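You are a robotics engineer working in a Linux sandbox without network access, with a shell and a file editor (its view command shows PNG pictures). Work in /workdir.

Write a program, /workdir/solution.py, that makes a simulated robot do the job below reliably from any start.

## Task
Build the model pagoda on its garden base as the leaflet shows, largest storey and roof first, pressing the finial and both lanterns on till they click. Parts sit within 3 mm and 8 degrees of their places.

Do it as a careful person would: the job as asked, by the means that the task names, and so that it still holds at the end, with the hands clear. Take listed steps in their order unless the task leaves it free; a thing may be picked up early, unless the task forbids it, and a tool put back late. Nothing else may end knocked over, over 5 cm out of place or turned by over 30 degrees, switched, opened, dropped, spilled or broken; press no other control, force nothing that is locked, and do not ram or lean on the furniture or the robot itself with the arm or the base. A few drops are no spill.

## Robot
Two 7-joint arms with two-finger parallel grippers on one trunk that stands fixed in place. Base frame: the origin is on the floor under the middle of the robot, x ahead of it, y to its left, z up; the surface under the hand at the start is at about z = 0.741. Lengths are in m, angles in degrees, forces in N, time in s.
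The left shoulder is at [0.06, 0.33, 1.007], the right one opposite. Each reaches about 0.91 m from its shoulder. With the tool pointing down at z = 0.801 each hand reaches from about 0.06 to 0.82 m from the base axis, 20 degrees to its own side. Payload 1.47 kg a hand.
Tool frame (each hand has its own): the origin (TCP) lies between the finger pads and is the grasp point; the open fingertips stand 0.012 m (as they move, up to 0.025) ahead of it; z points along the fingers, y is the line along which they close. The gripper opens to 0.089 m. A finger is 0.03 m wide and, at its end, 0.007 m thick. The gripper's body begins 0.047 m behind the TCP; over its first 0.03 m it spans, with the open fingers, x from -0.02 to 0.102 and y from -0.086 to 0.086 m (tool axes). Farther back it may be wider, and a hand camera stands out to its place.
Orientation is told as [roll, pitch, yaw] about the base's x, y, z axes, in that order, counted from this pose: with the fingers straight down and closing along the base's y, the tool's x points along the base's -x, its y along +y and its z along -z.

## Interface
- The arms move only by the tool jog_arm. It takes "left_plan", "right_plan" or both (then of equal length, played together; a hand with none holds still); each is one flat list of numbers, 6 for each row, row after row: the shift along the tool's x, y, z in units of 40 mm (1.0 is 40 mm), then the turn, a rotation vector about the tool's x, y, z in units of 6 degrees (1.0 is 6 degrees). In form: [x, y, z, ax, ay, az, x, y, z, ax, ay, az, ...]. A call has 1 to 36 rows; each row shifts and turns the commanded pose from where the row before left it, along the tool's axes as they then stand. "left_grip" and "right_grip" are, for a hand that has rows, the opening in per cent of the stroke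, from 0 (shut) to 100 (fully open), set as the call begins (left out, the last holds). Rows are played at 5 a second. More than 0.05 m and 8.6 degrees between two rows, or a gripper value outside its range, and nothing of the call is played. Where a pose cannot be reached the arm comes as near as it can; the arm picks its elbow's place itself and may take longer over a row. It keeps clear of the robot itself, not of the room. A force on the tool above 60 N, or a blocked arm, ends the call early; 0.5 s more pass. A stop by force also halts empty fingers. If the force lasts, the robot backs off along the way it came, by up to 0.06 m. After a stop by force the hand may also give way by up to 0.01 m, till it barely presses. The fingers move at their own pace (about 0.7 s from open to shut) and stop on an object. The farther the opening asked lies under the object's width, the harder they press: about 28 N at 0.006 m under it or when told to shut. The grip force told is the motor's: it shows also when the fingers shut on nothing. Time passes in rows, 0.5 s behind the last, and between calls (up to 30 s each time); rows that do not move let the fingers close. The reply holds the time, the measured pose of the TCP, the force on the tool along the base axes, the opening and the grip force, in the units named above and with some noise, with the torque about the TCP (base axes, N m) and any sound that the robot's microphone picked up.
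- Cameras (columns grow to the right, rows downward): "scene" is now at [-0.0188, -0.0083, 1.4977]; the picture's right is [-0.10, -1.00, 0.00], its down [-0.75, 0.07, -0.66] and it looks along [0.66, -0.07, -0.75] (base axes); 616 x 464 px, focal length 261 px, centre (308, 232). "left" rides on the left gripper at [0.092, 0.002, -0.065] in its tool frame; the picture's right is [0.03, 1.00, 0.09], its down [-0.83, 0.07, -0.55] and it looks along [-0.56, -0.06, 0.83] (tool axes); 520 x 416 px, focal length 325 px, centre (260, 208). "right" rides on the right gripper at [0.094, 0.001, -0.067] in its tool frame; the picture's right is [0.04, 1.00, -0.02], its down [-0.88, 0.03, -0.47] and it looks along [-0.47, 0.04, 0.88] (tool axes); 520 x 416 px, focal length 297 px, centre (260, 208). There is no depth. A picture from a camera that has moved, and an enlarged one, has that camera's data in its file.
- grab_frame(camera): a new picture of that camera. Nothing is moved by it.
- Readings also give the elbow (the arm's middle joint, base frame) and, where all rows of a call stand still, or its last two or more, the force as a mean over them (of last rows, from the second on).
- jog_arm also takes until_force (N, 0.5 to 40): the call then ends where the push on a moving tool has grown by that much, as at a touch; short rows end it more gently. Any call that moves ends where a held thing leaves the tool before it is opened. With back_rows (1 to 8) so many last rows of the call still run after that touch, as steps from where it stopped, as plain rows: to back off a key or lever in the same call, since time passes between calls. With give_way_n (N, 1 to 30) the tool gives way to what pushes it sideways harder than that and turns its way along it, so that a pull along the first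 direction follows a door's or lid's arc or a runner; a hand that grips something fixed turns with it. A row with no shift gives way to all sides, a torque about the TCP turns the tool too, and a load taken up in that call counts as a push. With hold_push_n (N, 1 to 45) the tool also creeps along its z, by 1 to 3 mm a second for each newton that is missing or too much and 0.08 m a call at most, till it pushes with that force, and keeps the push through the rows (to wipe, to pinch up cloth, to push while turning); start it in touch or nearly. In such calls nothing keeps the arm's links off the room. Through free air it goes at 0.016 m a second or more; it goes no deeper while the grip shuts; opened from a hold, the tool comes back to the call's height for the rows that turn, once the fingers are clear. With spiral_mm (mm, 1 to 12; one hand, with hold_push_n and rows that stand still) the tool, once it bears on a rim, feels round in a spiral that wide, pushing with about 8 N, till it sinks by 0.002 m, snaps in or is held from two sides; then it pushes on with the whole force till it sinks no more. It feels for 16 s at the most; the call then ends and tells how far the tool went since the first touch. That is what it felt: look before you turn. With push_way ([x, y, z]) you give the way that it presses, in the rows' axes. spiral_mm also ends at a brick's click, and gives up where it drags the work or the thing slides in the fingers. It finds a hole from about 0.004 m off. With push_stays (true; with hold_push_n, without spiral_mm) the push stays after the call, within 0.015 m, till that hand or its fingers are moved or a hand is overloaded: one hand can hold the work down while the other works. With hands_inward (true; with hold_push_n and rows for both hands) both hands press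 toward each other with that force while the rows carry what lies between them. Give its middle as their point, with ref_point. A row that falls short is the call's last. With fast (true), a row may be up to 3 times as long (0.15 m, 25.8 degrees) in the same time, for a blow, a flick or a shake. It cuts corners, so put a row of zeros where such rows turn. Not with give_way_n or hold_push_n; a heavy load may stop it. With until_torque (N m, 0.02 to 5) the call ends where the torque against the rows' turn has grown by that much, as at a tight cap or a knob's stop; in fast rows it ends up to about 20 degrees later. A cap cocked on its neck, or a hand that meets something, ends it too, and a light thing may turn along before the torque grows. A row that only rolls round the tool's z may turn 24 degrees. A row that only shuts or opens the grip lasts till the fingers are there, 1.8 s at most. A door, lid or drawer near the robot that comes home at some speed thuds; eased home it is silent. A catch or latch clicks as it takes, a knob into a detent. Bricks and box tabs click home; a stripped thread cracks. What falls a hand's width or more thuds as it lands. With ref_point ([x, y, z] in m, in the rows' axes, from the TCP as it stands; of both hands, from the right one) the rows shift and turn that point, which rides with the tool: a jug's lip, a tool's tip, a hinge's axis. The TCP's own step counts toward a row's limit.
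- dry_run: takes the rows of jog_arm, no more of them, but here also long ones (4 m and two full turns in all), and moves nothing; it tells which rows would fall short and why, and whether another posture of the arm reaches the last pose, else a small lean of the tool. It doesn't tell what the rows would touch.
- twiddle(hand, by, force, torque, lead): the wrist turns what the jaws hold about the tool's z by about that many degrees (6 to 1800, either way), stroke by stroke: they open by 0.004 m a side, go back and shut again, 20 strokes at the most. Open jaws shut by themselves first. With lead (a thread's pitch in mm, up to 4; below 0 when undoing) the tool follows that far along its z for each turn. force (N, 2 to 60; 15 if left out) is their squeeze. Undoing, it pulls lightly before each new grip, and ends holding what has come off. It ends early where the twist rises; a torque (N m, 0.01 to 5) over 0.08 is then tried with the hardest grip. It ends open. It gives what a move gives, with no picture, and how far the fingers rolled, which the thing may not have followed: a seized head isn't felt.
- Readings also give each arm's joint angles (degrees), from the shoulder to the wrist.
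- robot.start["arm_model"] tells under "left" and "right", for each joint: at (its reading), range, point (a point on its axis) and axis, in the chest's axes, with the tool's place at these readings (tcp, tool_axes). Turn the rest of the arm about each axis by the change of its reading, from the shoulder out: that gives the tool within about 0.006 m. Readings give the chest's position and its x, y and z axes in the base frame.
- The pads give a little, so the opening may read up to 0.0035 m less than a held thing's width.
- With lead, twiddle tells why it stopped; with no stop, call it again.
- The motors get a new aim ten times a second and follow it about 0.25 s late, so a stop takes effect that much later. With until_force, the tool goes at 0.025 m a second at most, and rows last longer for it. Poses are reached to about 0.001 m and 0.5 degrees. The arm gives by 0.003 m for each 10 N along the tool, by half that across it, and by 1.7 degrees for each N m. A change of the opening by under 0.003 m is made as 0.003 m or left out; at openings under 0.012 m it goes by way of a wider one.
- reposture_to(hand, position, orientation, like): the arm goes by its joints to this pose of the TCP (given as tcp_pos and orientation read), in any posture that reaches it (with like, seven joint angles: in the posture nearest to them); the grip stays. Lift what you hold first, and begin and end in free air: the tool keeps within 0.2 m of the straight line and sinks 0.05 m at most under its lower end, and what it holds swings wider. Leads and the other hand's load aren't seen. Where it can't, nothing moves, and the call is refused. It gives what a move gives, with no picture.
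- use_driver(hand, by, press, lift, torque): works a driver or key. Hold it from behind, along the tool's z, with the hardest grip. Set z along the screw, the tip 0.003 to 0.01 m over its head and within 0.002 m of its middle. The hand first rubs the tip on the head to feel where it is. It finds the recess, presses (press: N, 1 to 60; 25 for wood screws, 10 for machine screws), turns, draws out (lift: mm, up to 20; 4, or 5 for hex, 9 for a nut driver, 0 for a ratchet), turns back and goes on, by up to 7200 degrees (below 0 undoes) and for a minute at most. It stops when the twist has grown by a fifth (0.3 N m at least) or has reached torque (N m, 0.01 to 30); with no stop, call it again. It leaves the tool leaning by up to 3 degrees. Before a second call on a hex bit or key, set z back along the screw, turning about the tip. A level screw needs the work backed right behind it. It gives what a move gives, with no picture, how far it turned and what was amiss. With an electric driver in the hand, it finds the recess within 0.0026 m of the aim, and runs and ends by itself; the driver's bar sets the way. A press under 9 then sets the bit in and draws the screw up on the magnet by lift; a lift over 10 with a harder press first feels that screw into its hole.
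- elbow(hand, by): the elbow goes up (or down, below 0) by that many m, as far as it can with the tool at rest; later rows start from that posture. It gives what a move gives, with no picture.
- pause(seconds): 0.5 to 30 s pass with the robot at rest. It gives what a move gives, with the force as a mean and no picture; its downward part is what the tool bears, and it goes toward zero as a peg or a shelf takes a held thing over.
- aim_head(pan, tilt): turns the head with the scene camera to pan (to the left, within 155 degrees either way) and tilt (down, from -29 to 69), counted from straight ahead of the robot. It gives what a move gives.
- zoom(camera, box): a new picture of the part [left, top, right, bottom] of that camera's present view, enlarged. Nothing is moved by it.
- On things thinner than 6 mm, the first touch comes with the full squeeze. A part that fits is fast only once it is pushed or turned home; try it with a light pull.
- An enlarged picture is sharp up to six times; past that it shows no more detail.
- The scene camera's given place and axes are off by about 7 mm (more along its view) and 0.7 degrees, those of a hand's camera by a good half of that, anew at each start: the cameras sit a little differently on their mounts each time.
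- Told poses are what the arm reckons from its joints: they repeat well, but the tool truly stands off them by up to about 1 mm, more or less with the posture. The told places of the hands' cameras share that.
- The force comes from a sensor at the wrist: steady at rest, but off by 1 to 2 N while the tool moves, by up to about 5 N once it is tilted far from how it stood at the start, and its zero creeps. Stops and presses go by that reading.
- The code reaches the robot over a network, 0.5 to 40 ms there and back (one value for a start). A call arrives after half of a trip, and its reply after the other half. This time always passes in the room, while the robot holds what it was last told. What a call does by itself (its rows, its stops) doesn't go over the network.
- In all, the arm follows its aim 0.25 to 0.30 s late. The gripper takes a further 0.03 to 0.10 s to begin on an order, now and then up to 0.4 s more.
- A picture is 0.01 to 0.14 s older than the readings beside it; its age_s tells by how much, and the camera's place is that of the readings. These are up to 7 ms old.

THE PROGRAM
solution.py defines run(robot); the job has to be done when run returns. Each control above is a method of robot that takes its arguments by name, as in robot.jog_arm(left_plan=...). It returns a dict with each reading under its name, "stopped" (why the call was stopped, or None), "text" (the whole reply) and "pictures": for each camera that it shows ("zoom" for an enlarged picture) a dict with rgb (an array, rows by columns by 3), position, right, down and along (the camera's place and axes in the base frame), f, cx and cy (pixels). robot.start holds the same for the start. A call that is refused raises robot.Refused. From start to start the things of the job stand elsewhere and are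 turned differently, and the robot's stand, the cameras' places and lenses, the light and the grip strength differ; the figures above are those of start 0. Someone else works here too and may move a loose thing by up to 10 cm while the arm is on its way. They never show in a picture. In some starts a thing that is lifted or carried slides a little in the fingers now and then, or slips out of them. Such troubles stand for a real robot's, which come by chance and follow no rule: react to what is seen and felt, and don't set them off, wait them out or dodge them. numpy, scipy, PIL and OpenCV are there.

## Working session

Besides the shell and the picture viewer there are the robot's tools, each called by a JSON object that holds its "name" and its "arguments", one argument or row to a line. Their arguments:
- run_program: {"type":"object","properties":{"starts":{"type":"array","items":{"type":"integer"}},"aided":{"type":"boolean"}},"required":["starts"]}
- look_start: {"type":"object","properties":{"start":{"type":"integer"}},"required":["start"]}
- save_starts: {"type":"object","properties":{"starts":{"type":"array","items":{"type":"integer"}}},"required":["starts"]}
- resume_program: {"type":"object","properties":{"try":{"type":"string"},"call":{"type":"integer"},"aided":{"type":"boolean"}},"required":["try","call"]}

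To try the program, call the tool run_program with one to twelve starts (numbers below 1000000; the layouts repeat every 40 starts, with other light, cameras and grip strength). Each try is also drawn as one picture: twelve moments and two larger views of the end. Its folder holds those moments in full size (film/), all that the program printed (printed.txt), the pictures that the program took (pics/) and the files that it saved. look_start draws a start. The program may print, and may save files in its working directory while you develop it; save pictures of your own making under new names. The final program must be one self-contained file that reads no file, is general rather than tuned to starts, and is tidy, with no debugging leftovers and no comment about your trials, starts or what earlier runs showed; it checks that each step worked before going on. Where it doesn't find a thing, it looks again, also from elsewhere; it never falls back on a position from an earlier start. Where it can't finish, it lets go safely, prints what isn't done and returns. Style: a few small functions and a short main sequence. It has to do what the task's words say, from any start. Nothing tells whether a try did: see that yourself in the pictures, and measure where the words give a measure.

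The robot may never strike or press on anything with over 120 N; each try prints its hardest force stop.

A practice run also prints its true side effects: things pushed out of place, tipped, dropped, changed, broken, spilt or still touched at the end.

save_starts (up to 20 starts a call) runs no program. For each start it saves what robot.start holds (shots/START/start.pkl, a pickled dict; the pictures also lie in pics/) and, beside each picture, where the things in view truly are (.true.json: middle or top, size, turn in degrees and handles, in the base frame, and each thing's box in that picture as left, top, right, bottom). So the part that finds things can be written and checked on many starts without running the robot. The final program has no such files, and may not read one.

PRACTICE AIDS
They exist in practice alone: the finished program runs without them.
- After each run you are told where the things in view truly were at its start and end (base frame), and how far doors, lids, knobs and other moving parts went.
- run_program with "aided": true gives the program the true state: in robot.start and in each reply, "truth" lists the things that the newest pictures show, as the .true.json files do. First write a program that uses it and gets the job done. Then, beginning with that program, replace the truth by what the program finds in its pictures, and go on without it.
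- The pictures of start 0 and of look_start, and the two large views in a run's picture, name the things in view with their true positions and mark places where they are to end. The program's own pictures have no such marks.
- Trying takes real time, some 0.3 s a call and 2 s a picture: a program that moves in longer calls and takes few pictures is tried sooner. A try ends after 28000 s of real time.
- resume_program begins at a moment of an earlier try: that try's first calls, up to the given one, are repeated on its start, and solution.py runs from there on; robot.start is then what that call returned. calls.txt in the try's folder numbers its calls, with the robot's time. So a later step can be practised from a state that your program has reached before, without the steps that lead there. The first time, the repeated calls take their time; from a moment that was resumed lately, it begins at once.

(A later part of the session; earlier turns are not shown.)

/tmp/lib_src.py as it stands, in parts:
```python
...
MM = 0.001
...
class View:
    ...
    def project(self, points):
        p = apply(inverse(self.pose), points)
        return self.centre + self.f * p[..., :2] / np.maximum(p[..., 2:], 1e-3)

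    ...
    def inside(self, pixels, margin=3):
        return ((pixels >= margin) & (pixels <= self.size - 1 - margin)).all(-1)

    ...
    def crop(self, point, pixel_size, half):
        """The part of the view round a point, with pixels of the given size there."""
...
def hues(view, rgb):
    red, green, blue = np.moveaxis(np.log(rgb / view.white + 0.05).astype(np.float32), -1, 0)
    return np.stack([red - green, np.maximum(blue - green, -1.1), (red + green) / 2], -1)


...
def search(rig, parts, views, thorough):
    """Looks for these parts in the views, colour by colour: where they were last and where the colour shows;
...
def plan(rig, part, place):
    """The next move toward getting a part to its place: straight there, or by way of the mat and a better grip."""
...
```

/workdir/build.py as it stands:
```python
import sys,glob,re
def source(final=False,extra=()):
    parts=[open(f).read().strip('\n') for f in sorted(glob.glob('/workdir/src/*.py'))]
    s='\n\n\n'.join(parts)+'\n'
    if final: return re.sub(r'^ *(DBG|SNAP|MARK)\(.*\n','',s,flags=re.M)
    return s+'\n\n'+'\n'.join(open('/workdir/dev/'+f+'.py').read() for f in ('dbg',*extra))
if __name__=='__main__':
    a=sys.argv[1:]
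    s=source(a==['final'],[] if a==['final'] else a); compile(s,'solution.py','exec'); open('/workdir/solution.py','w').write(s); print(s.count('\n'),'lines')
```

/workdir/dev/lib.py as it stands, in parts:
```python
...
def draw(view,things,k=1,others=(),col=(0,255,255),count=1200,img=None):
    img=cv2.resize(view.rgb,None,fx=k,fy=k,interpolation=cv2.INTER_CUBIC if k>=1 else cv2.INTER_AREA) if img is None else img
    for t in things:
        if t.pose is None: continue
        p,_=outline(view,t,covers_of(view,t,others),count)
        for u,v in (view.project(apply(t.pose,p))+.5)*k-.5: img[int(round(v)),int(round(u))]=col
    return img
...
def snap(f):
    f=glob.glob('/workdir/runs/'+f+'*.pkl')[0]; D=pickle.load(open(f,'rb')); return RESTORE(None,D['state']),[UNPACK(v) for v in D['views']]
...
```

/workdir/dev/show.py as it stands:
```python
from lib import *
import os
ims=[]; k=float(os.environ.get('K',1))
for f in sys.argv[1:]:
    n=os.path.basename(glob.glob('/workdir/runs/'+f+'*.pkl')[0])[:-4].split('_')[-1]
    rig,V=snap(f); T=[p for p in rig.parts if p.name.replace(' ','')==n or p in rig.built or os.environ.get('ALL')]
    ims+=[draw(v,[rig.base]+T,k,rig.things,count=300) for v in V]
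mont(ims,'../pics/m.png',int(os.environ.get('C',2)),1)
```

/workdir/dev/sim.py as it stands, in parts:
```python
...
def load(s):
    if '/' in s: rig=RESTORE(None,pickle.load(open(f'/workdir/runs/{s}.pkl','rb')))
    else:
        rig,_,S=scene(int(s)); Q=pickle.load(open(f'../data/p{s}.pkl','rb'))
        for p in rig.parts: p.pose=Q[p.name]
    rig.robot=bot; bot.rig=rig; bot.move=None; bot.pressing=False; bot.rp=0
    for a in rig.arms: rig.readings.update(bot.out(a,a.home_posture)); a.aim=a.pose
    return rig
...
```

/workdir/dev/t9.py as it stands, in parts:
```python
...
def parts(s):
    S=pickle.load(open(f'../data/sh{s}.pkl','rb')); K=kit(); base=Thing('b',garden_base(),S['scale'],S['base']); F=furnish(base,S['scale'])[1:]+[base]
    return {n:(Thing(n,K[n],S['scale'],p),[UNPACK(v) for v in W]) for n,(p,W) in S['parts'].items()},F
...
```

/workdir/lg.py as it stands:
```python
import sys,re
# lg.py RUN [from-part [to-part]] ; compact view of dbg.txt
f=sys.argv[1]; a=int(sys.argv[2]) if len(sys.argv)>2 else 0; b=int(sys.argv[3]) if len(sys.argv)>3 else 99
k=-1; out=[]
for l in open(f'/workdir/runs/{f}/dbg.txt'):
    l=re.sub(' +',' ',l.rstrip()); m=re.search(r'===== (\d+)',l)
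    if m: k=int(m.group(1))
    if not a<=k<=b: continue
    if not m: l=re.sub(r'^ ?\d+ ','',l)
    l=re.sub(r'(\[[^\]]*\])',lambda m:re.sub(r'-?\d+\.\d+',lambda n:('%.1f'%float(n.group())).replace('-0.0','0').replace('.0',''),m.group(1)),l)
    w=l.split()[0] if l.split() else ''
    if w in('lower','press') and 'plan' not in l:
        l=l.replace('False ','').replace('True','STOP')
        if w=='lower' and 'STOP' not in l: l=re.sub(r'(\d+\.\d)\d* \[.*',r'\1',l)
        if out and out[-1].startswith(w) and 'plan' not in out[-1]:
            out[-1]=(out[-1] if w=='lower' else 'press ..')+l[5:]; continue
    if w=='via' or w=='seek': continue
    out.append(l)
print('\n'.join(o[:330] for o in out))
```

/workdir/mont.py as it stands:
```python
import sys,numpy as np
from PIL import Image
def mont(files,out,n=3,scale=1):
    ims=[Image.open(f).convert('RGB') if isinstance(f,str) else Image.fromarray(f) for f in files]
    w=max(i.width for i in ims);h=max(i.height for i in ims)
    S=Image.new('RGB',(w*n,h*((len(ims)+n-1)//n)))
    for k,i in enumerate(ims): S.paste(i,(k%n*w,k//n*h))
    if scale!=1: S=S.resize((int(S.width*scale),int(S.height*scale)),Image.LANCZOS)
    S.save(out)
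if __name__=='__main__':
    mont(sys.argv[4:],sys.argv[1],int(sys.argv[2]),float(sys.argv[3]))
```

```bash
cd /workdir && python3 - <<'E'
import glob,re
for f in sorted(glob.glob('runs/03[6-9]_start*/dbg.txt')):
    L=open(f).read().split('\n'); out=[]
    for i,l in enumerate(L):
        if 'press plan' in l: plan=re.search(r'press plan (\d) \[(.*?)\]',l).groups()
        if 'snap' in l:
            p=[x for x in L[i-3:i] if ' press [' in x]
            out.append('%s:%s %s'%(plan[0],plan[1].replace(' ',','),re.findall(r'(\S+)\]',p[-1]) if p else l.split()[3]))
    print(f[5:-8],*out,sep=' | ')
E
grep -A32 "===== 16" runs/039_start2/dbg.txt | grep -A20 "press plan" | cut -c1-150
```

```text
036_start14 | 1:30,0,0 ['6.90', '14.20'] | 1:15,0,0 ['6.10', '12.30'] | 0:330,90,0 ['7.80', '34.00']
036_start16 | 1:30,0,0 ['6.80', '15.30'] | 1:15,0,0 ['6.10', '14.10'] | 0:330,90,0 ['5.60', '16.50']
036_start20 | 1:30,0,0 ['5.80', '0.50'] | 1:15,0,0 ['5.90', '9.20'] | 1:30,0,0 ['4.20', '2.80']
036_start25 | 1:30,0,0 ['6.80', '14.30'] | 1:15,0,0 ['6.30', '14.90'] | 0:315,90,0 ['3.70', '2.50']
036_start26 | 1:15,0,0 ['5.40', '13.20'] | 1:15,0,0 ['6.10', '13.30'] | 1:15,90,0 ['4.60', '16.40']
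036_start27 | 0:330,0,0 ['6.40', '13.60'] | 0:330,0,0 ['6.40', '14.40'] | 0:330,0,0 ['5.50', '23.20']
036_start28 | 0:330,0,0 ['6.40', '14.30'] | 1:30,0,0 ['7.20', '15.10'] | 0:330,90,0 ['2.50', '8.00']
036_start30 | 0:330,0,0 ['5.90', '8.20'] | 1:30,0,0 ['7.00', '12.30'] | 1:30,90,0 ['5.10', '9.60']
036_start32 | 1:30,0,0 ['6.00', '11.30'] | 1:30,0,0 ['6.30', '12.60'] | 1:30,0,0 ['3.20', '34.30']
036_start33 | 0:330,0,0 ['5.60', '11.50'] | 1:30,0,0 ['6.20', '12.30']
036_start34 | 0:345,0,0 ['7.50', '14.70'] | 0:330,0,0 ['6.60', '11.10']
036_start35 | 0:330,0,0 ['6.80', '11.30'] | 1:30,0,0 ['6.90', '13.70'] | 0:330,90,0 ['4.80', '6.10']
037_start20
037_start22
037_start33
037_start34
037_start35
037_start37
038_start0 | 1:30,0,0 ['6.50', '12.50']
038_start10 | 0:330,0,0 ['6.70', '14.40'] | 1:30,0,0 ['6.30', '14.30'] | 0:330,90,0 ['4.70', '11.50']
038_start11 | 0:330,0,0 ['3.80', '13.40'] | 1:30,0,0 ['6.40', '14.50'] | 0:330,90,0 ['2.40', '33.30']
038_start13 | 1:30,0,0 ['6.70', '12.40'] | 1:15,0,0 ['6.40', '14.30'] | 1:15,0,0 ['6.00', '7.80']
038_start3 | 0:345,0,0 ['6.60', '9.70'] | 0:330,0,0 ['5.60', '1.10'] | 1:45,90,0 ['3.60', '7.20']
038_start36 | 0:330,0,0 ['6.00', '10.50'] | 1:30,0,0 ['6.40', '7.60'] | 1:30,90,0 ['6.10', '9.40']
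038_start37 | 1:30,0,0 ['7.10', '13.00'] | 1:30,0,0 ['7.10', '12.60'] | 0:330,90,0 ['6.30', '15.80']
038_start39 | 0:330,0,0 ['6.60', '11.50'] | 1:30,0,0 ['6.60', '14.50'] | 0:330,90,0 ['4.30', '2.70']
038_start6 | 1:30,0,0 ['6.20', '14.70'] | 1:15,0,0 ['7.00', '13.40'] | 1:15,0,0 ['4.50', '13.70']
038_start7 | 0:330,0,0 ['6.20', '2.50'] | 1:30,0,0 ['7.30', '8.90']
038_start8 | 0:330,0,0 ['6.80', '15.10'] | 1:30,0,0 ['7.10', '12.30'] | 0:330,90,0 ['0.90', '1.80']
038_start9 | 1:30,0,0 ['7.30', '10.00'] | 1:30,0,0 ['7.90', '13.30'] | 0:330,90,0 ['5.40', '34.70']
039_start0 | 1:30,0,0 ['6.70', '12.70'] | 1:15,0,0 ['5.70', '12.00'] | 0:330,90,0 ['4.80', '15.90']
039_start1 | 0:330,0,0 ['7.30', '12.60'] | 1:30,0,0 ['6.40', '14.00'] | 1:30,90,0 ['2.30', '34.50']
039_start12 | 1:30,0,0 ['6.40', '13.10'] | 1:15,0,0 ['6.10', '14.10'] | 0:330,90,0 ['3.30', '3.80']
039_start18 | 0:345,0,0 ['5.90', '12.50'] | 0:330,0,0 ['6.70', '14.10']
039_start2 | 0:345,0,0 ['6.90', '14.20'] | 0:330,0,0 ['7.10', '13.40']
039_start23 | 0:330,0,0 ['6.20', '13.50'] | 1:30,0,0 ['5.90', '12.50']
039_start29 | 0:345,0,0 ['7.50', '12.60'] | 0:330,0,0 ['6.10', '13.40'] | 1:30,90,0 ['6.10', '34.60']
039_start31 | 0:330,0,0 ['4.00', '13.30'] | 1:30,0,0 ['7.00', '13.70']
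039_start33 | 0:330,0,0 ['6.90', '13.70'] | 1:30,0,0 ['6.90', '13.70'] | 1:30,90,0 ['5.80', '16.20']
039_start38 | 0:330,0,0 ['5.70', '14.10'] | 1:30,0,0 ['6.20', '12.40'] | 1:30,90,0 ['7.60', '29.30']
039_start4 | 0:330,0,0 ['6.50', '14.50'] | 1:30,0,0 ['5.10', '12.50'] | 0:330,90,0 ['3.90', '5.00']
039_start5 | 0:345,0,0 ['6.80', '12.50'] | 0:330,0,0 ['7.30', '14.20'] | 1:30,90,0 ['5.00', '9.80']
2526   press plan 1 [30 90 0] 0.297
2549   hover 0.393 <687.9 101.1 1027.9 y65.5 t0.1> <676.2 94.9 1102.4 y11.5 t90.0>
2552   down [-0.30 0.20 -0.15 -1.89 0.01 0.08]
2552   press [0.00 0.00 0.00] [0.00 0.00 0.00]
2553   press [-0.10 0.20 1.80] [-0.10 0.10 -0.20]
2557   press [0.20 0.30 2.40] [0.00 0.20 2.10]
2561   press [0.20 -0.80 2.70] [0.10 0.00 3.60]
2566   press [0.00 0.20 2.70] [-0.10 0.10 5.30]
2571   press [-0.10 0.20 2.90] [-0.10 0.00 7.20]
2576   press [-0.30 0.30 3.10] [-0.20 0.00 9.20]
2580   press [-0.20 -0.90 3.40] [-0.20 0.10 10.20]
2584   press [0.30 0.20 3.60] [0.00 0.10 11.90]
2588   press [0.00 0.40 3.80] [0.00 0.10 13.50]
2593   press [-0.10 -0.60 3.80] [-0.10 -0.10 15.10]
2597   press [0.30 0.60 4.00] [0.00 0.10 17.00]
2602    ~~ 1113 jog_arm spire finial [ 2.  1. -1.] 1
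2602   press [-0.60 -0.20 4.10] [-0.10 -0.20 18.80]
2607   press [0.10 -0.20 4.10] [-0.10 -0.20 20.70]
2612   press [0.60 0.90 4.40] [0.10 0.10 22.50]
```

```bash
cd /workdir && python3 - <<'E'
import glob,re
import numpy as np
for f in sorted(glob.glob('runs/03[6-9]_start*/dbg.txt')):
    s=open(f).read()
    if '===== 16' not in s or 'press plan' not in s.split('===== 16')[1]: continue
    a,b=s.split('===== 16')[1].split('press plan',1)
    w=re.findall(r'watch \S+ off \[(.*?)\]',a)[-1].split()
    b=re.split('snap|TROUBLE',b)[0]
    P=np.array([list(map(float,(x+' '+y).split())) for x,y in re.findall(r' press \[(.*?)\] \[(.*?)\]',b)])
    print(f[7:-8],b.split('\n')[0][:13],'sc',re.search(r'calib (\S+)',s).group(1),'z',w[2],'tilt',w[3],w[4],len(P),' '.join('%.1f/%.0f'%(p[2],p[5]) for p in P[2:] [::1+len(P)//12]))
E
```

```text
6_start14  0 [330 90 0] sc 0.997 z 1.82 tilt -0.27 -0.32 23 3.5/1 3.9/4 4.6/7 4.9/11 5.4/14 5.9/17 6.3/20 6.7/24 7.2/27 7.4/31 7.8/34
6_start16  0 [330 90 0] sc 1.002 z 1.47 tilt 0.31 0.22 13 3.8/0 4.3/4 4.9/8 5.2/10 5.3/13 5.6/16
6_start20  1 [30 0 0] 0 sc 0.971 z 1.87 tilt 0.33 0.05 4 3.8/0 4.2/3
6_start25  0 [315 90 0] sc 0.976 z 1.68 tilt -0.25 0.08 4 3.0/-0 3.7/2
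6_start26  1 [15 90 0]  sc 1.014 z 1.74 tilt -0.00 -0.25 11 3.0/2 3.2/4 3.3/5 3.5/7 3.7/9 3.9/11 4.1/14 4.1/15 4.6/16
6_start27  0 [330 0 0]  sc 1.022 z 1.91 tilt -0.16 -0.13 13 3.9/0 4.4/5 4.6/9 5.1/14 5.2/18 5.5/23
6_start28  0 [330 90 0] sc 1.024 z -0.01 tilt 0.70 0.10 6 1.7/3 1.9/4 2.2/6 2.5/8
6_start30  1 [30 90 0]  sc 0.968 z 1.55 tilt -0.16 0.03 7 3.9/1 4.4/4 4.5/6 4.8/7 5.1/10
6_start32  1 [30 0 0] 0 sc 1.001 z 1.82 tilt 0.14 0.33 17 4.0/-0 5.4/4 2.8/13 2.9/17 3.0/21 3.0/26 3.0/30 3.2/34
6_start35  0 [330 90 0] sc 0.971 z 1.51 tilt -0.02 -0.22 6 3.2/0 4.3/2 4.5/4 4.8/6
8_start10  0 [330 90 0] sc 0.996 z 1.49 tilt 0.23 -0.20 8 3.3/3 3.5/4 3.8/6 4.1/8 4.4/10 4.7/12
8_start11  0 [330 90 0] sc 0.964 z 1.58 tilt -0.32 -0.34 16 3.9/-0 1.1/9 1.3/13 1.6/18 1.7/22 2.0/27 2.2/32
8_start13  1 [15 0 0] 0 sc 0.975 z 1.96 tilt 0.04 0.11 7 4.1/1 4.9/2 5.4/4 5.7/5 6.0/8
8_start3  1 [45 90 0]  sc 1.030 z 1.52 tilt 0.04 -0.07 6 2.9/2 3.3/4 3.5/5 3.6/7
8_start36  1 [30 90 0]  sc 1.012 z 1.58 tilt -0.28 0.00 8 4.1/0 4.9/2 5.3/4 5.4/6 5.7/9 6.1/9
8_start37  0 [330 90 0] sc 1.035 z 1.82 tilt -0.26 -0.19 30 3.7/0 5.1/6 6.2/12 4.5/18 5.1/24 5.2/30 5.7/34 5.5/5 5.9/10 6.3/16
8_start39  0 [330 90 0] sc 1.037 z 1.46 tilt 0.21 0.11 4 3.9/1 4.3/3
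8_start6  1 [15 0 0] 0 sc 0.979 z 1.81 tilt -0.12 -0.12 9 2.7/1 3.0/3 3.4/5 3.7/8 3.9/10 4.1/12 4.5/14
8_start8  0 [330 90 0] sc 1.001 z 1.43 tilt -0.10 0.46 2 
8_start9  0 [330 90 0] sc 0.998 z 1.74 tilt -0.03 0.09 20 2.0/2 2.2/7 3.0/11 3.4/14 3.8/17 4.1/21 4.4/26 4.8/29 5.1/33
9_start0  0 [330 90 0] sc 0.998 z 1.79 tilt -0.28 0.12 11 3.3/1 3.8/2 4.0/4 4.2/6 4.2/8 4.4/11 4.7/13 4.6/15 4.8/16
9_start1  1 [30 90 0]  sc 0.974 z 1.63 tilt -0.15 0.19 17 3.7/1 0.8/8 1.0/13 1.3/17 1.7/21 1.9/26 2.0/30 2.3/34
9_start12  0 [330 90 0] sc 1.005 z 0.72 tilt 0.29 0.24 4 3.1/2 3.3/4
9_start2  1 [30 90 0]  sc 1.028 z 1.79 tilt 0.13 0.02 30 2.4/2 2.9/7 3.6/12 4.0/17 4.4/22 4.7/27 5.2/32 4.8/4 4.8/10 5.5/14
9_start29  1 [30 90 0]  sc 1.011 z 1.35 tilt -0.23 -0.15 21 3.4/1 3.8/5 4.1/10 4.3/13 4.7/16 4.9/20 5.4/24 5.7/28 5.9/32 6.1/35
9_start33  1 [30 90 0]  sc 0.967 z 1.83 tilt -0.09 -0.01 11 4.0/0 4.3/3 4.6/5 4.8/6 5.0/8 5.5/10 5.5/12 5.8/14 5.8/16
9_start38  1 [30 90 0]  sc 0.984 z 1.73 tilt -0.33 -0.06 17 4.2/-0 4.7/5 5.4/8 5.8/13 6.5/17 6.7/20 7.3/26 7.6/29
9_start4  0 [330 90 0] sc 1.002 z 1.79 tilt -0.05 -0.14 5 3.4/1 3.5/3 3.9/5
9_start5  1 [30 90 0]  sc 0.980 z 1.47 tilt 0.03 0.06 8 3.8/1 4.0/3 4.2/4 4.5/6 4.8/8 5.0/10
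```

```bash
cd /workdir && ls runs/039_start2/*finial.pkl | sed 's/.*\///' | tr '\n' ' '; ls runs/039_start31/*finial.pkl | sed 's/.*\///' | tr '\n' ' '
```

```text
s001_survey_finial.pkl s089_inspect_finial.pkl s090_hover_finial.pkl s091_watch_finial.pkl s092_watch_finial.pkl s093_watch_finial.pkl s094_watch_finial.pkl s095_hover_finial.pkl s096_inspect_finial.pkl s102_hover_finial.pkl s103_inspect_finial.pkl s109_hover_finial.pkl s110_inspect_finial.pkl s116_hover_finial.pkl s117_inspect_finial.pkl s123_hover_finial.pkl s124_inspect_finial.pkl s130_hover_finial.pkl s131_inspect_finial.pkl s132_survey_finial.pkl s133_survey_finial.pkl s134_survey_finial.pkl s135_survey_finial.pkl s136_survey_finial.pkl s137_survey_finial.pkl s001_survey_finial.pkl s002_survey_finial.pkl s084_inspect_finial.pkl s085_hover_finial.pkl s086_watch_finial.pkl s087_watch_finial.pkl s088_watch_finial.pkl s089_watch_finial.pkl s090_watch_finial.pkl s091_watch_finial.pkl s092_inspect_finial.pkl s098_hover_finial.pkl s099_watch_finial.pkl s100_watch_finial.pkl s101_watch_finial.pkl s102_watch_finial.pkl s103_watch_finial.pkl s104_watch_finial.pkl s105_inspect_finial.pkl s111_hover_finial.pkl s112_watch_finial.pkl s113_watch_finial.pkl s114_watch_finial.pkl s115_watch_finial.pkl s116_watch_finial.pkl s117_watch_finial.pkl s118_inspect_finial.pkl s124_hover_finial.pkl s125_inspect_finial.pkl s126_survey_finial.pkl s127_inspect_finial.pkl s128_hover_finial.pkl s129_inspect_finial.pkl s130_survey_finial.pkl s131_inspect_finial.pkl s137_hover_finial.pkl s138_inspect_finial.pkl s139_hover_finial.pkl s140_watch_finial.pkl s141_watch_finial.pkl s142_watch_finial.pkl s143_watch_finial.pkl s144_watch_finial.pkl s145_inspect_finial.pkl s146_survey_finial.pkl s147_survey_finial.pkl s148_survey_finial.pkl s149_survey_finial.pkl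 s150_survey_finial.pkl s151_survey_finial.pkl s152_survey_finial.pkl s153_survey_finial.pkl s154_survey_finial.pkl 
```

```bash
cd /workdir/dev && K=1 C=4 python3 show.py 039_start2/s093 039_start2/s094 039_start2/s096 039_start31/s087 039_start31/s088 039_start31/s090
```

```text
(no output)
```

View /workdir/pics/m.png

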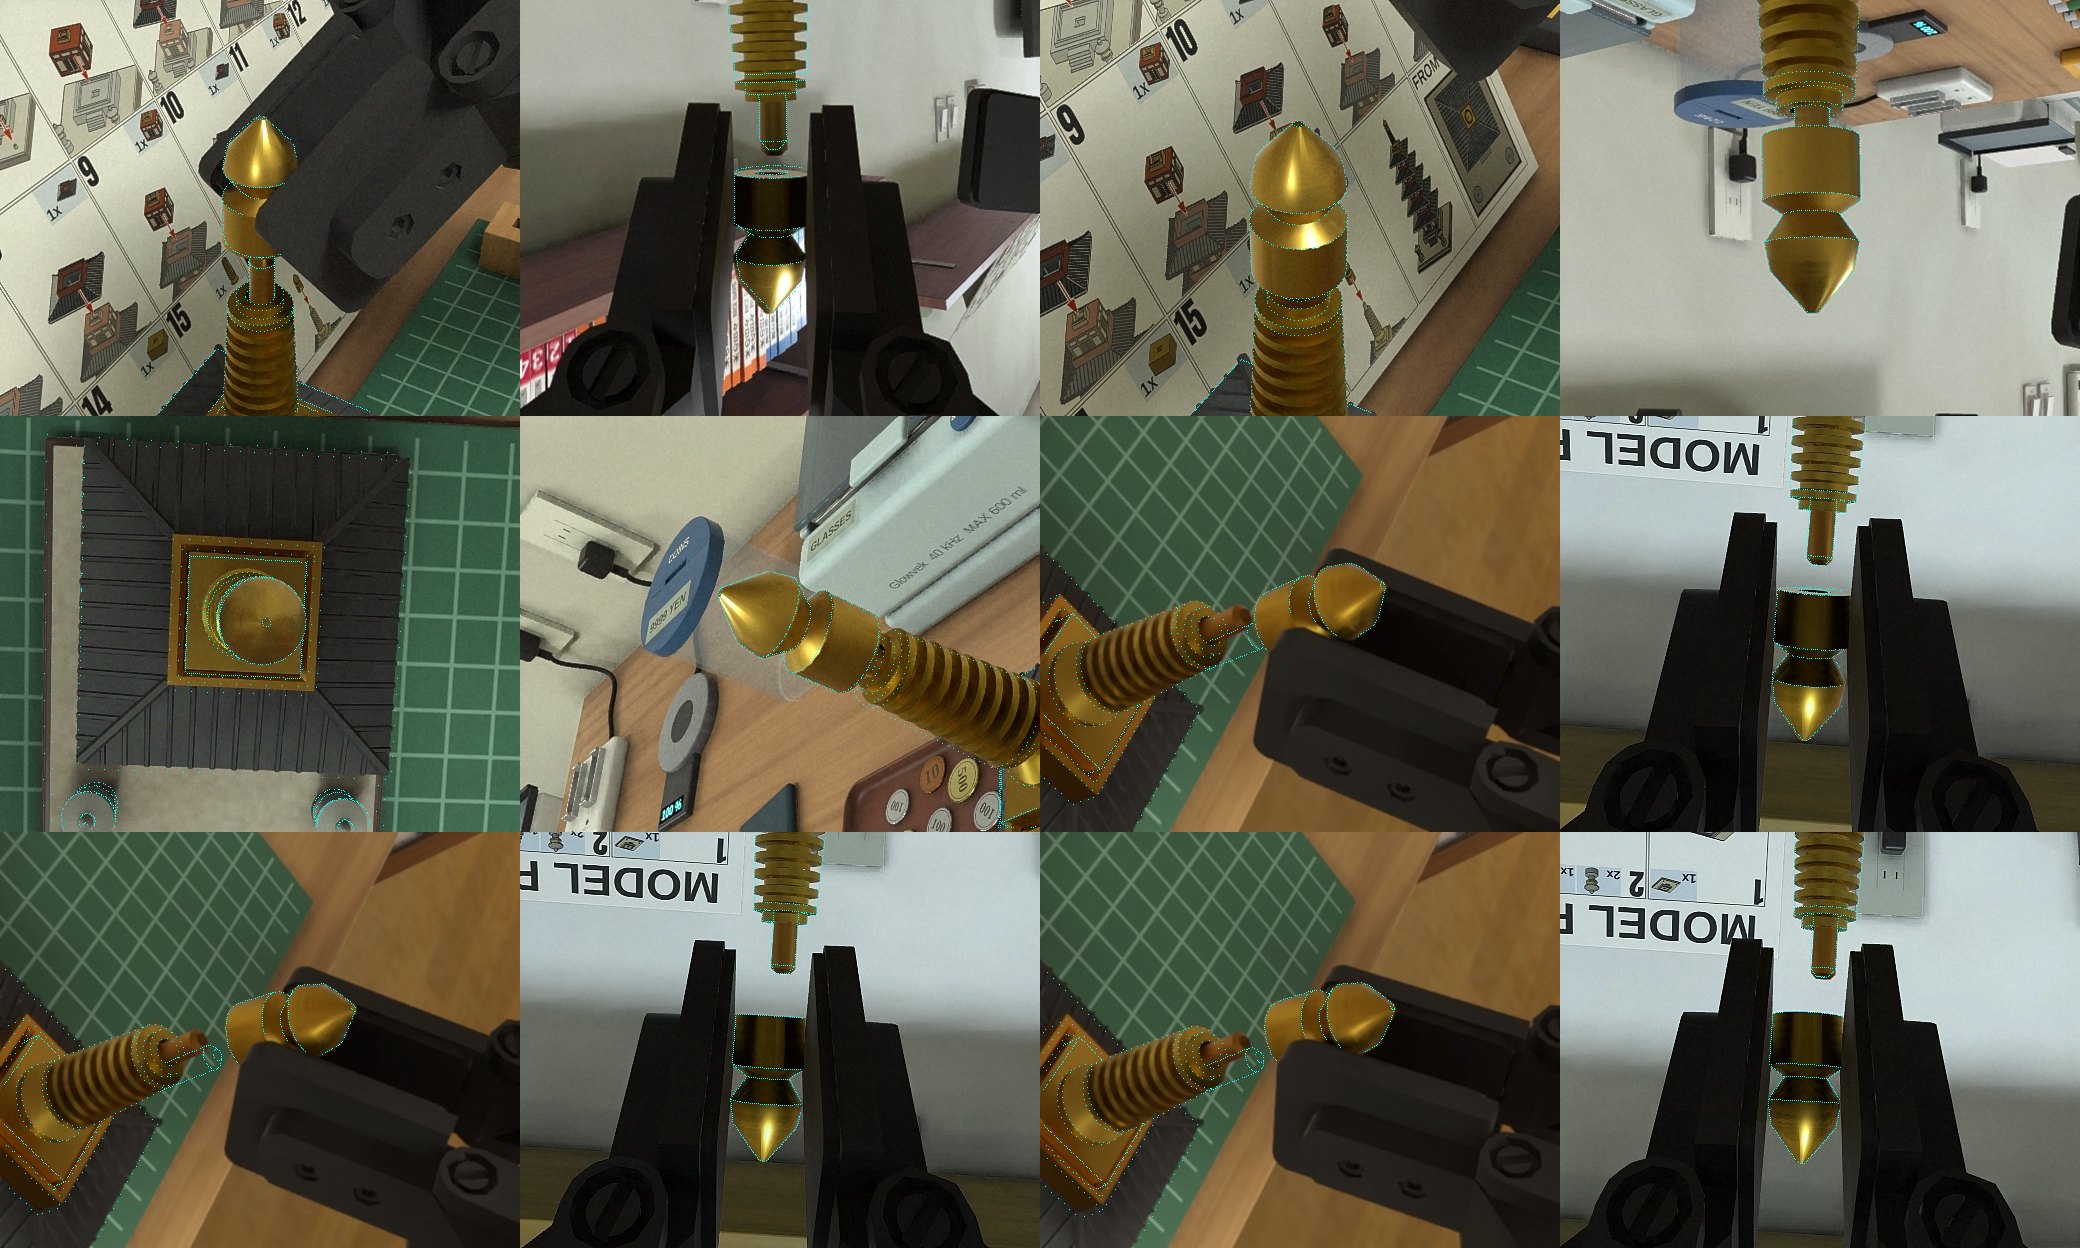

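```bash
cd /workdir && python3 lg.py 039_start31 13 | grep "=====\|watch\|^move\|lower" | cut -c1-200 | head -24
```

```text
1856 ===== 13 pillar call 828 t 1006.400
move pillar right 0.523 tool <-6.8 0.0 256.7 y0.0 t140.0> to <672.4 -3.0 755.6 y36.9 t0.0>
watch 0.348 off [1 0.1 24.3 0 -0.4 -0.1] moved [-1.2 -0.2 -0.2 -0.1 0.2 -0.1] support [0.4 0.5 0.1 0.6] tip [672.7 -4.8 959.2]
lower STOP [3.5 0.1] 203.443 [-1 -0.1 0.7] [-1.2 -0.8] 3.0
watch 0.238 off [0.2 1 0.1 0.1 0 0] moved [-0.4 0.8 0.1 0.1 0 0] support [0.3 0.4 0.3 0.6] tip [672.4 -2.8 959.2]
2069 ===== 14 spire block call 893 t 1110.800
move spire block right 3.484 tool <0.0 0.7 31.1 y-90.0 t160.0> to <672.4 -3.0 964.9 y97.7 t0.0>
watch 0.593 off [1.6 1.1 24.5 0.3 -0.4 -0.2] moved [-1.1 -1.6 0.3 0.2 -0.1 0.3] support [0.4 0.3] tip [671.9 -2.1 1025.1]
watch 0.536 off [-0.5 -0.4 5.3 -0.4 0.3 -0.1] moved [-0.1 -0.1 -0.3 -0.1 0.2 -0.1] support [0.4 0.3] tip [671.9 -2.1 1025.1]
lower [0.9 -0.6] 9.1 [0.6 -1.6] 9.0 [0.8 -0.8] 9.9 [-0.3 0] 7.3
watch 0.381 off [-0.1 0.1 -0.3 0.1 0.2 -0.7] moved [-0.1 0.1 -0.3 0.1 -0.1 -0.6] support [0.1 0.1 0.2 0.5 0.3] tip [672 -2.7 1025.1]
2174 ===== 15 ringed spire call 941 t 1170.500
move ringed spire right 1.254 tool <4.6 8.0 47.8 y-120.0 t160.0> to <672.3 -3.1 976.4 y127.0 t0.0>
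watch 0.449 off [2.4 -0.4 24.7 -0.3 -0.6 -0.3] moved [-1.1 -1.1 -0.1 0.5 0 0.2] support [0.5 0.3] tip [672.4 -2.8 1025.1]
watch 0.432 off [0.1 -0.5 5.1 0.2 -0.2 -0.3] moved [0.1 -0.1 0.2 -0.1 -0.2 0] support [0.5 0.3] tip [672.4 -2.8 1025.1]
lower [-0.8 -0.9] 3.4
watch 0.360 off [-0.9 -0.7 0.2 0.1 0 -0.2] moved [-0.1 -0.2 0.2 0 0.2 0] support [0.1 0.1 0.5 0.1 0.5] tip [668.5 -3.9 1025.2]
2274 ===== 16 finial call 988 t 1232.000
move finial right 5.416 tool <-23.5 -0.0 13.7 y180.0 t130.0> to <673.4 -3.4 1017.9 y6.8 t0.0>
watch 0.456 off [-0.4 2.2 25.5 2 0.3 0.1] moved [-0.1 1.8 -0.9 -1.3 0.1 1.5] support [0.4 0.2 0.4] tip [668.6 -4 1025.6]
watch 0.517 off [-0.3 -0.2 5.6 -0.5 0 0.1] moved [-0.3 0 -0.2 0.3 -0.1 -0.3] support [0.2 0.2 0.4] tip [668.6 -4 1025.6]
lower STOP [0.6 -0.1] 7.768 [-1.7 -0.6 0.4] STOP [0 0.7] 7.696 [-1.4 -0.4 1.3] STOP [-0.9 -0.2] 7.224 [-1.5 -0.6 1.9]
lower STOP [-0.3 -0.1] 7.199 [-1.4 -0.3 1.7]
watch 0.499 off [0 -1.4 9.1 -0.2 -5.8 0.1] moved [1.9 -0.6 1.5 0.3 -6.2 -0.1] support [0.2 0.2 0.4] tip [668.6 -4 1025.6]
```

```bash
cd /workdir && python3 lg.py 039_start18 4 | cut -c1-190 | grep -v "trial\|  plan\|via\|presence\|  base" | head -14; ls runs/039_start18/*survey*.pkl | sed 's/.*\///' | head -6; python3 -c "
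import pickle
T=pickle.load(open('runs/039_start18/endtruth.pkl','rb'))
for t in T:
    if 'roof' in t['name']: print(t)
" | cut -c1-220
```

```text
1575 ===== 4 roof 1 call 548 t 815.100
inspect roof 1 0.622 <646.4 357.2 744.0 y14.6 t0.1>
plan roof 1 0.738 [0.7 inf] [0.7 1.5]
move roof 1 left 0.738 tool <0.0 0.0 33.4 y0.0 t180.0> to <646.7 95.1 802.8 y4.5 t0.0>
hover 0.503 <646.5 357.3 743.8 y14.7 t0.1> <646.3 356.6 815.2 y14.7 t179.9>
down [0.5 -0.5 -0.2 1 -0.5 -0.7]
gripped 53.555 53.700 27.6000 [-0.9 0.4 0]
!! 577 reposture_to [[heard thud]] stopped (left hand): the held thing left the tool; the commanded pose is now the measured one
~~ 578 reposture_to pagoda roof [-1. 0. -3.] 1
mishap the fingers do not hold the roof 1 as they should 46.200 <646.8 94.5 833.7 y4.6 t0.2>
TROUBLE the fingers do not hold the roof 1 as they should
askew [[0.1 <646.9 95.6 803.7 y4.8 t1.4>] [0.1 <627.5 56.2 770 y60.3 t1.7>] [0.2 <644 103.6 777.9 y8.4 t22.2>] [0.1 <639.2 89.6 749.3 y91.3 t32.3>]]
inspect roof 1 0.156 <644.0 103.6 777.9 y8.4 t22.2>
survey [roof 1] missing [roof 1]
s001_survey_finial.pkl
s017_survey_finial.pkl
s024_survey_finial.pkl
s046_survey_finial.pkl
s047_survey_finial.pkl
s048_survey_finial.pkl
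{'name': 'pagoda roof', 'centre': [0.553, 0.207, 0.755], 'size': [0.103, 0.103, 0.021], 'yaw': 18.0, 'tilt': 180, 'foot_top_z': [0.744, 0.765]}
{'name': 'pagoda roof', 'centre': [0.521, 0.299, 0.755], 'size': [0.095, 0.095, 0.021], 'yaw': 4.0, 'tilt': 0, 'foot_top_z': [0.744, 0.765]}
{'name': 'pagoda roof', 'centre': [0.516, 0.424, 0.755], 'size': [0.087, 0.087, 0.021], 'yaw': 169.0, 'tilt': 0, 'foot_top_z': [0.744, 0.765]}
{'name': 'pagoda roof', 'centre': [0.666, 0.246, 0.755], 'size': [0.079, 0.079, 0.021], 'yaw': -75.0, 'tilt': 0, 'foot_top_z': [0.744, 0.765]}
{'name': 'pagoda roof', 'centre': [0.656, 0.499, 0.755], 'size': [0.071, 0.071, 0.021], 'yaw': -10.0, 'tilt': 0, 'foot_top_z': [0.744, 0.765]}
```

```bash
cd /workdir && python3 lg.py 039_start23 2 | cut -c1-170 | grep -v "via\|presence\|  base" | head -30; ls runs/039_start23/*stair.pkl | sed 's/.*\///' | head -8
```

```text
1149 ===== 2 stair call 305 t 492.400
inspect stair 0.499 <792.1 158.2 765.0 y6.6 t177.0>
plan stair inf [inf inf] [3.2 3.2]
trial inf room -11.502 28.919
trial inf room -11.525 28.901
trial inf room -22.479 [-45.2 18]
trial inf room -21.715 [-85.9 18]
rescue [inf inf inf]
TROUBLE there is no room to grip the stair
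inspect stair 0.500 <789.8 158.2 766.9 y6.5 t177.9>
base 0.460 [0.1 -0.1 0 0 0 0]
plan stair inf [inf inf] [3.2 3.2]
trial inf room -8.890 28.774
trial inf room -7.534 28.571
trial 0.344 room 3.855 59.641
trial inf room -20.574 [-30.2 18]
trial inf room -20.775 [-30.8 18]
rescue [inf inf inf]
TROUBLE there is no room to grip the stair
inspect stair 0.514 <790.0 157.7 763.2 y6.3 t154.1>
base 0.469 [0.1 -0.1 0 0 0 0]
plan stair inf [inf inf] [3.2 3.2]
trial inf room -11.175 29.203
trial inf room -12.249 28.668
trial inf room -23.718 [-31 18]
trial inf room -23.609 [-22.3 18]
rescue [inf inf inf]
TROUBLE there is no room to grip the stair
inspect stair 0.520 <790.0 157.7 763.5 y6.3 t155.0>
base 0.468 [0.1 -0.1 0 0 0 0]
s002_inspect_stair.pkl
s003_inspect_stair.pkl
s004_inspect_stair.pkl
s005_inspect_stair.pkl
s018_inspect_stair.pkl
s019_inspect_stair.pkl
s023_inspect_stair.pkl
s027_inspect_stair.pkl
```

```bash
cd /workdir && grep -n "stair" runs/039_start23/dbg.txt | head -14 | cut -c1-170; cd dev && python3 - <<'E'
from lib import *
rig,V=snap('039_start23/s001'); ims=[draw(v,rig.parts,0.6,rig.things,count=100,col=(255,0,0))[:330] for v in (V[0],V[3])]
rig,V=snap('039_start23/s018'); ims+=[draw(v,[rig.parts[2]],0.8,rig.things,count=200,col=(255,0,0)) for v in V]
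mont(ims,'../pics/m.png',2,1)
E
```

```text
27: 409   seek [788.68 -390.46 756.90] [stair <796.3 -393.2 749.5 y51.3 t1.1>] [0.19 0.19 0.40]
29: 436   seek [552.63 627.68 756.87] [stair <546.1 618.9 770.6 y-27.9 t172.1>] [0.23 0.23 0.23]
30: 448   seek [539.38 620.17 756.88] [stair <541.4 609.2 771.0 y150.3 t88.1>] [0.22 0.22 0.23]
31: 467   seek [764.28 244.74 756.87] [stair <781.5 243.7 765.8 y-174.3 t177.1>] [0.25 0.25 0.36]
32: 494   seek [774.23 155.29 756.87] [stair <789.5 162.2 767.4 y7.6 t176.1>] [0.22 0.22 0.43]
37: 530 survey [left lantern right lantern stair storey 1 roof 1 storey 2 roof 2 storey 3 roof 3 storey 4 roof 4 storey 5 roof 5 pillar spire block ringed spire finial] m
38: 535   plan stair inf [inf inf] [3.18 3.19]
39: 535 boxed in stair <789.5 162.2 767.4 y7.6 t176.1>
40: 582 inspect stair 0.472 <789.1 162.6 767.2 y6.7 t176.8>
47: 638   plan stair inf [inf inf] [3.18 3.19]
48: 638 boxed in stair <789.1 162.6 767.2 y6.7 t176.8>
49: 673 inspect stair 0.463 <789.1 162.6 767.3 y-173.4 t178.2>
56: 710   plan stair inf [inf inf] [3.18 3.19]
57: 710 boxed in stair <789.1 162.6 767.3 y-173.4 t178.2>
```

View /workdir/pics/m.png

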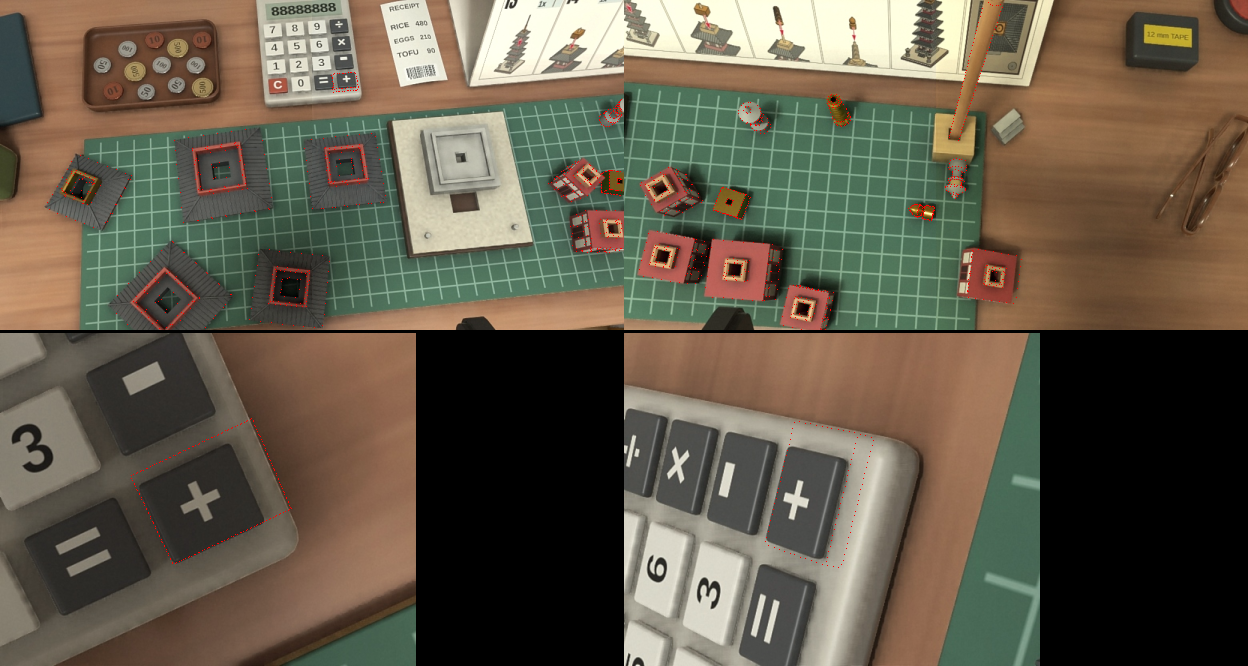

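```bash
cd /workdir/dev && python3 - <<'E'
from lib import *
ims=[]
for f,c in (('039_start18/s046',(.553,.207,.755)),('039_start18/s047',(.553,.207,.755)),('038_start7/s047',(.638,.126,.769)),('038_start7/s048',(.638,.126,.769))):
    rig,V=snap(f)
    for v in V[:2]:
        if v.inside(v.project(np.array(c))):
            w=v.crop(np.array(c),0.55*MM,150); ims.append(w.rgb); print(hues(w,np.median(w.rgb[180:200,130:170].reshape(-1,3),0)))
mont(ims,'../pics/m.png',4,1)
E
```

```text
[-0.041  0.035 -0.83 ]
[-0.066  0.082 -0.451]
[-0.036  0.063 -0.446]
[-0.024  0.096 -0.45 ]
[-0.043  0.111 -0.25 ]
[-0.042  0.088 -0.332]
[-0.035  0.087 -0.237]
```

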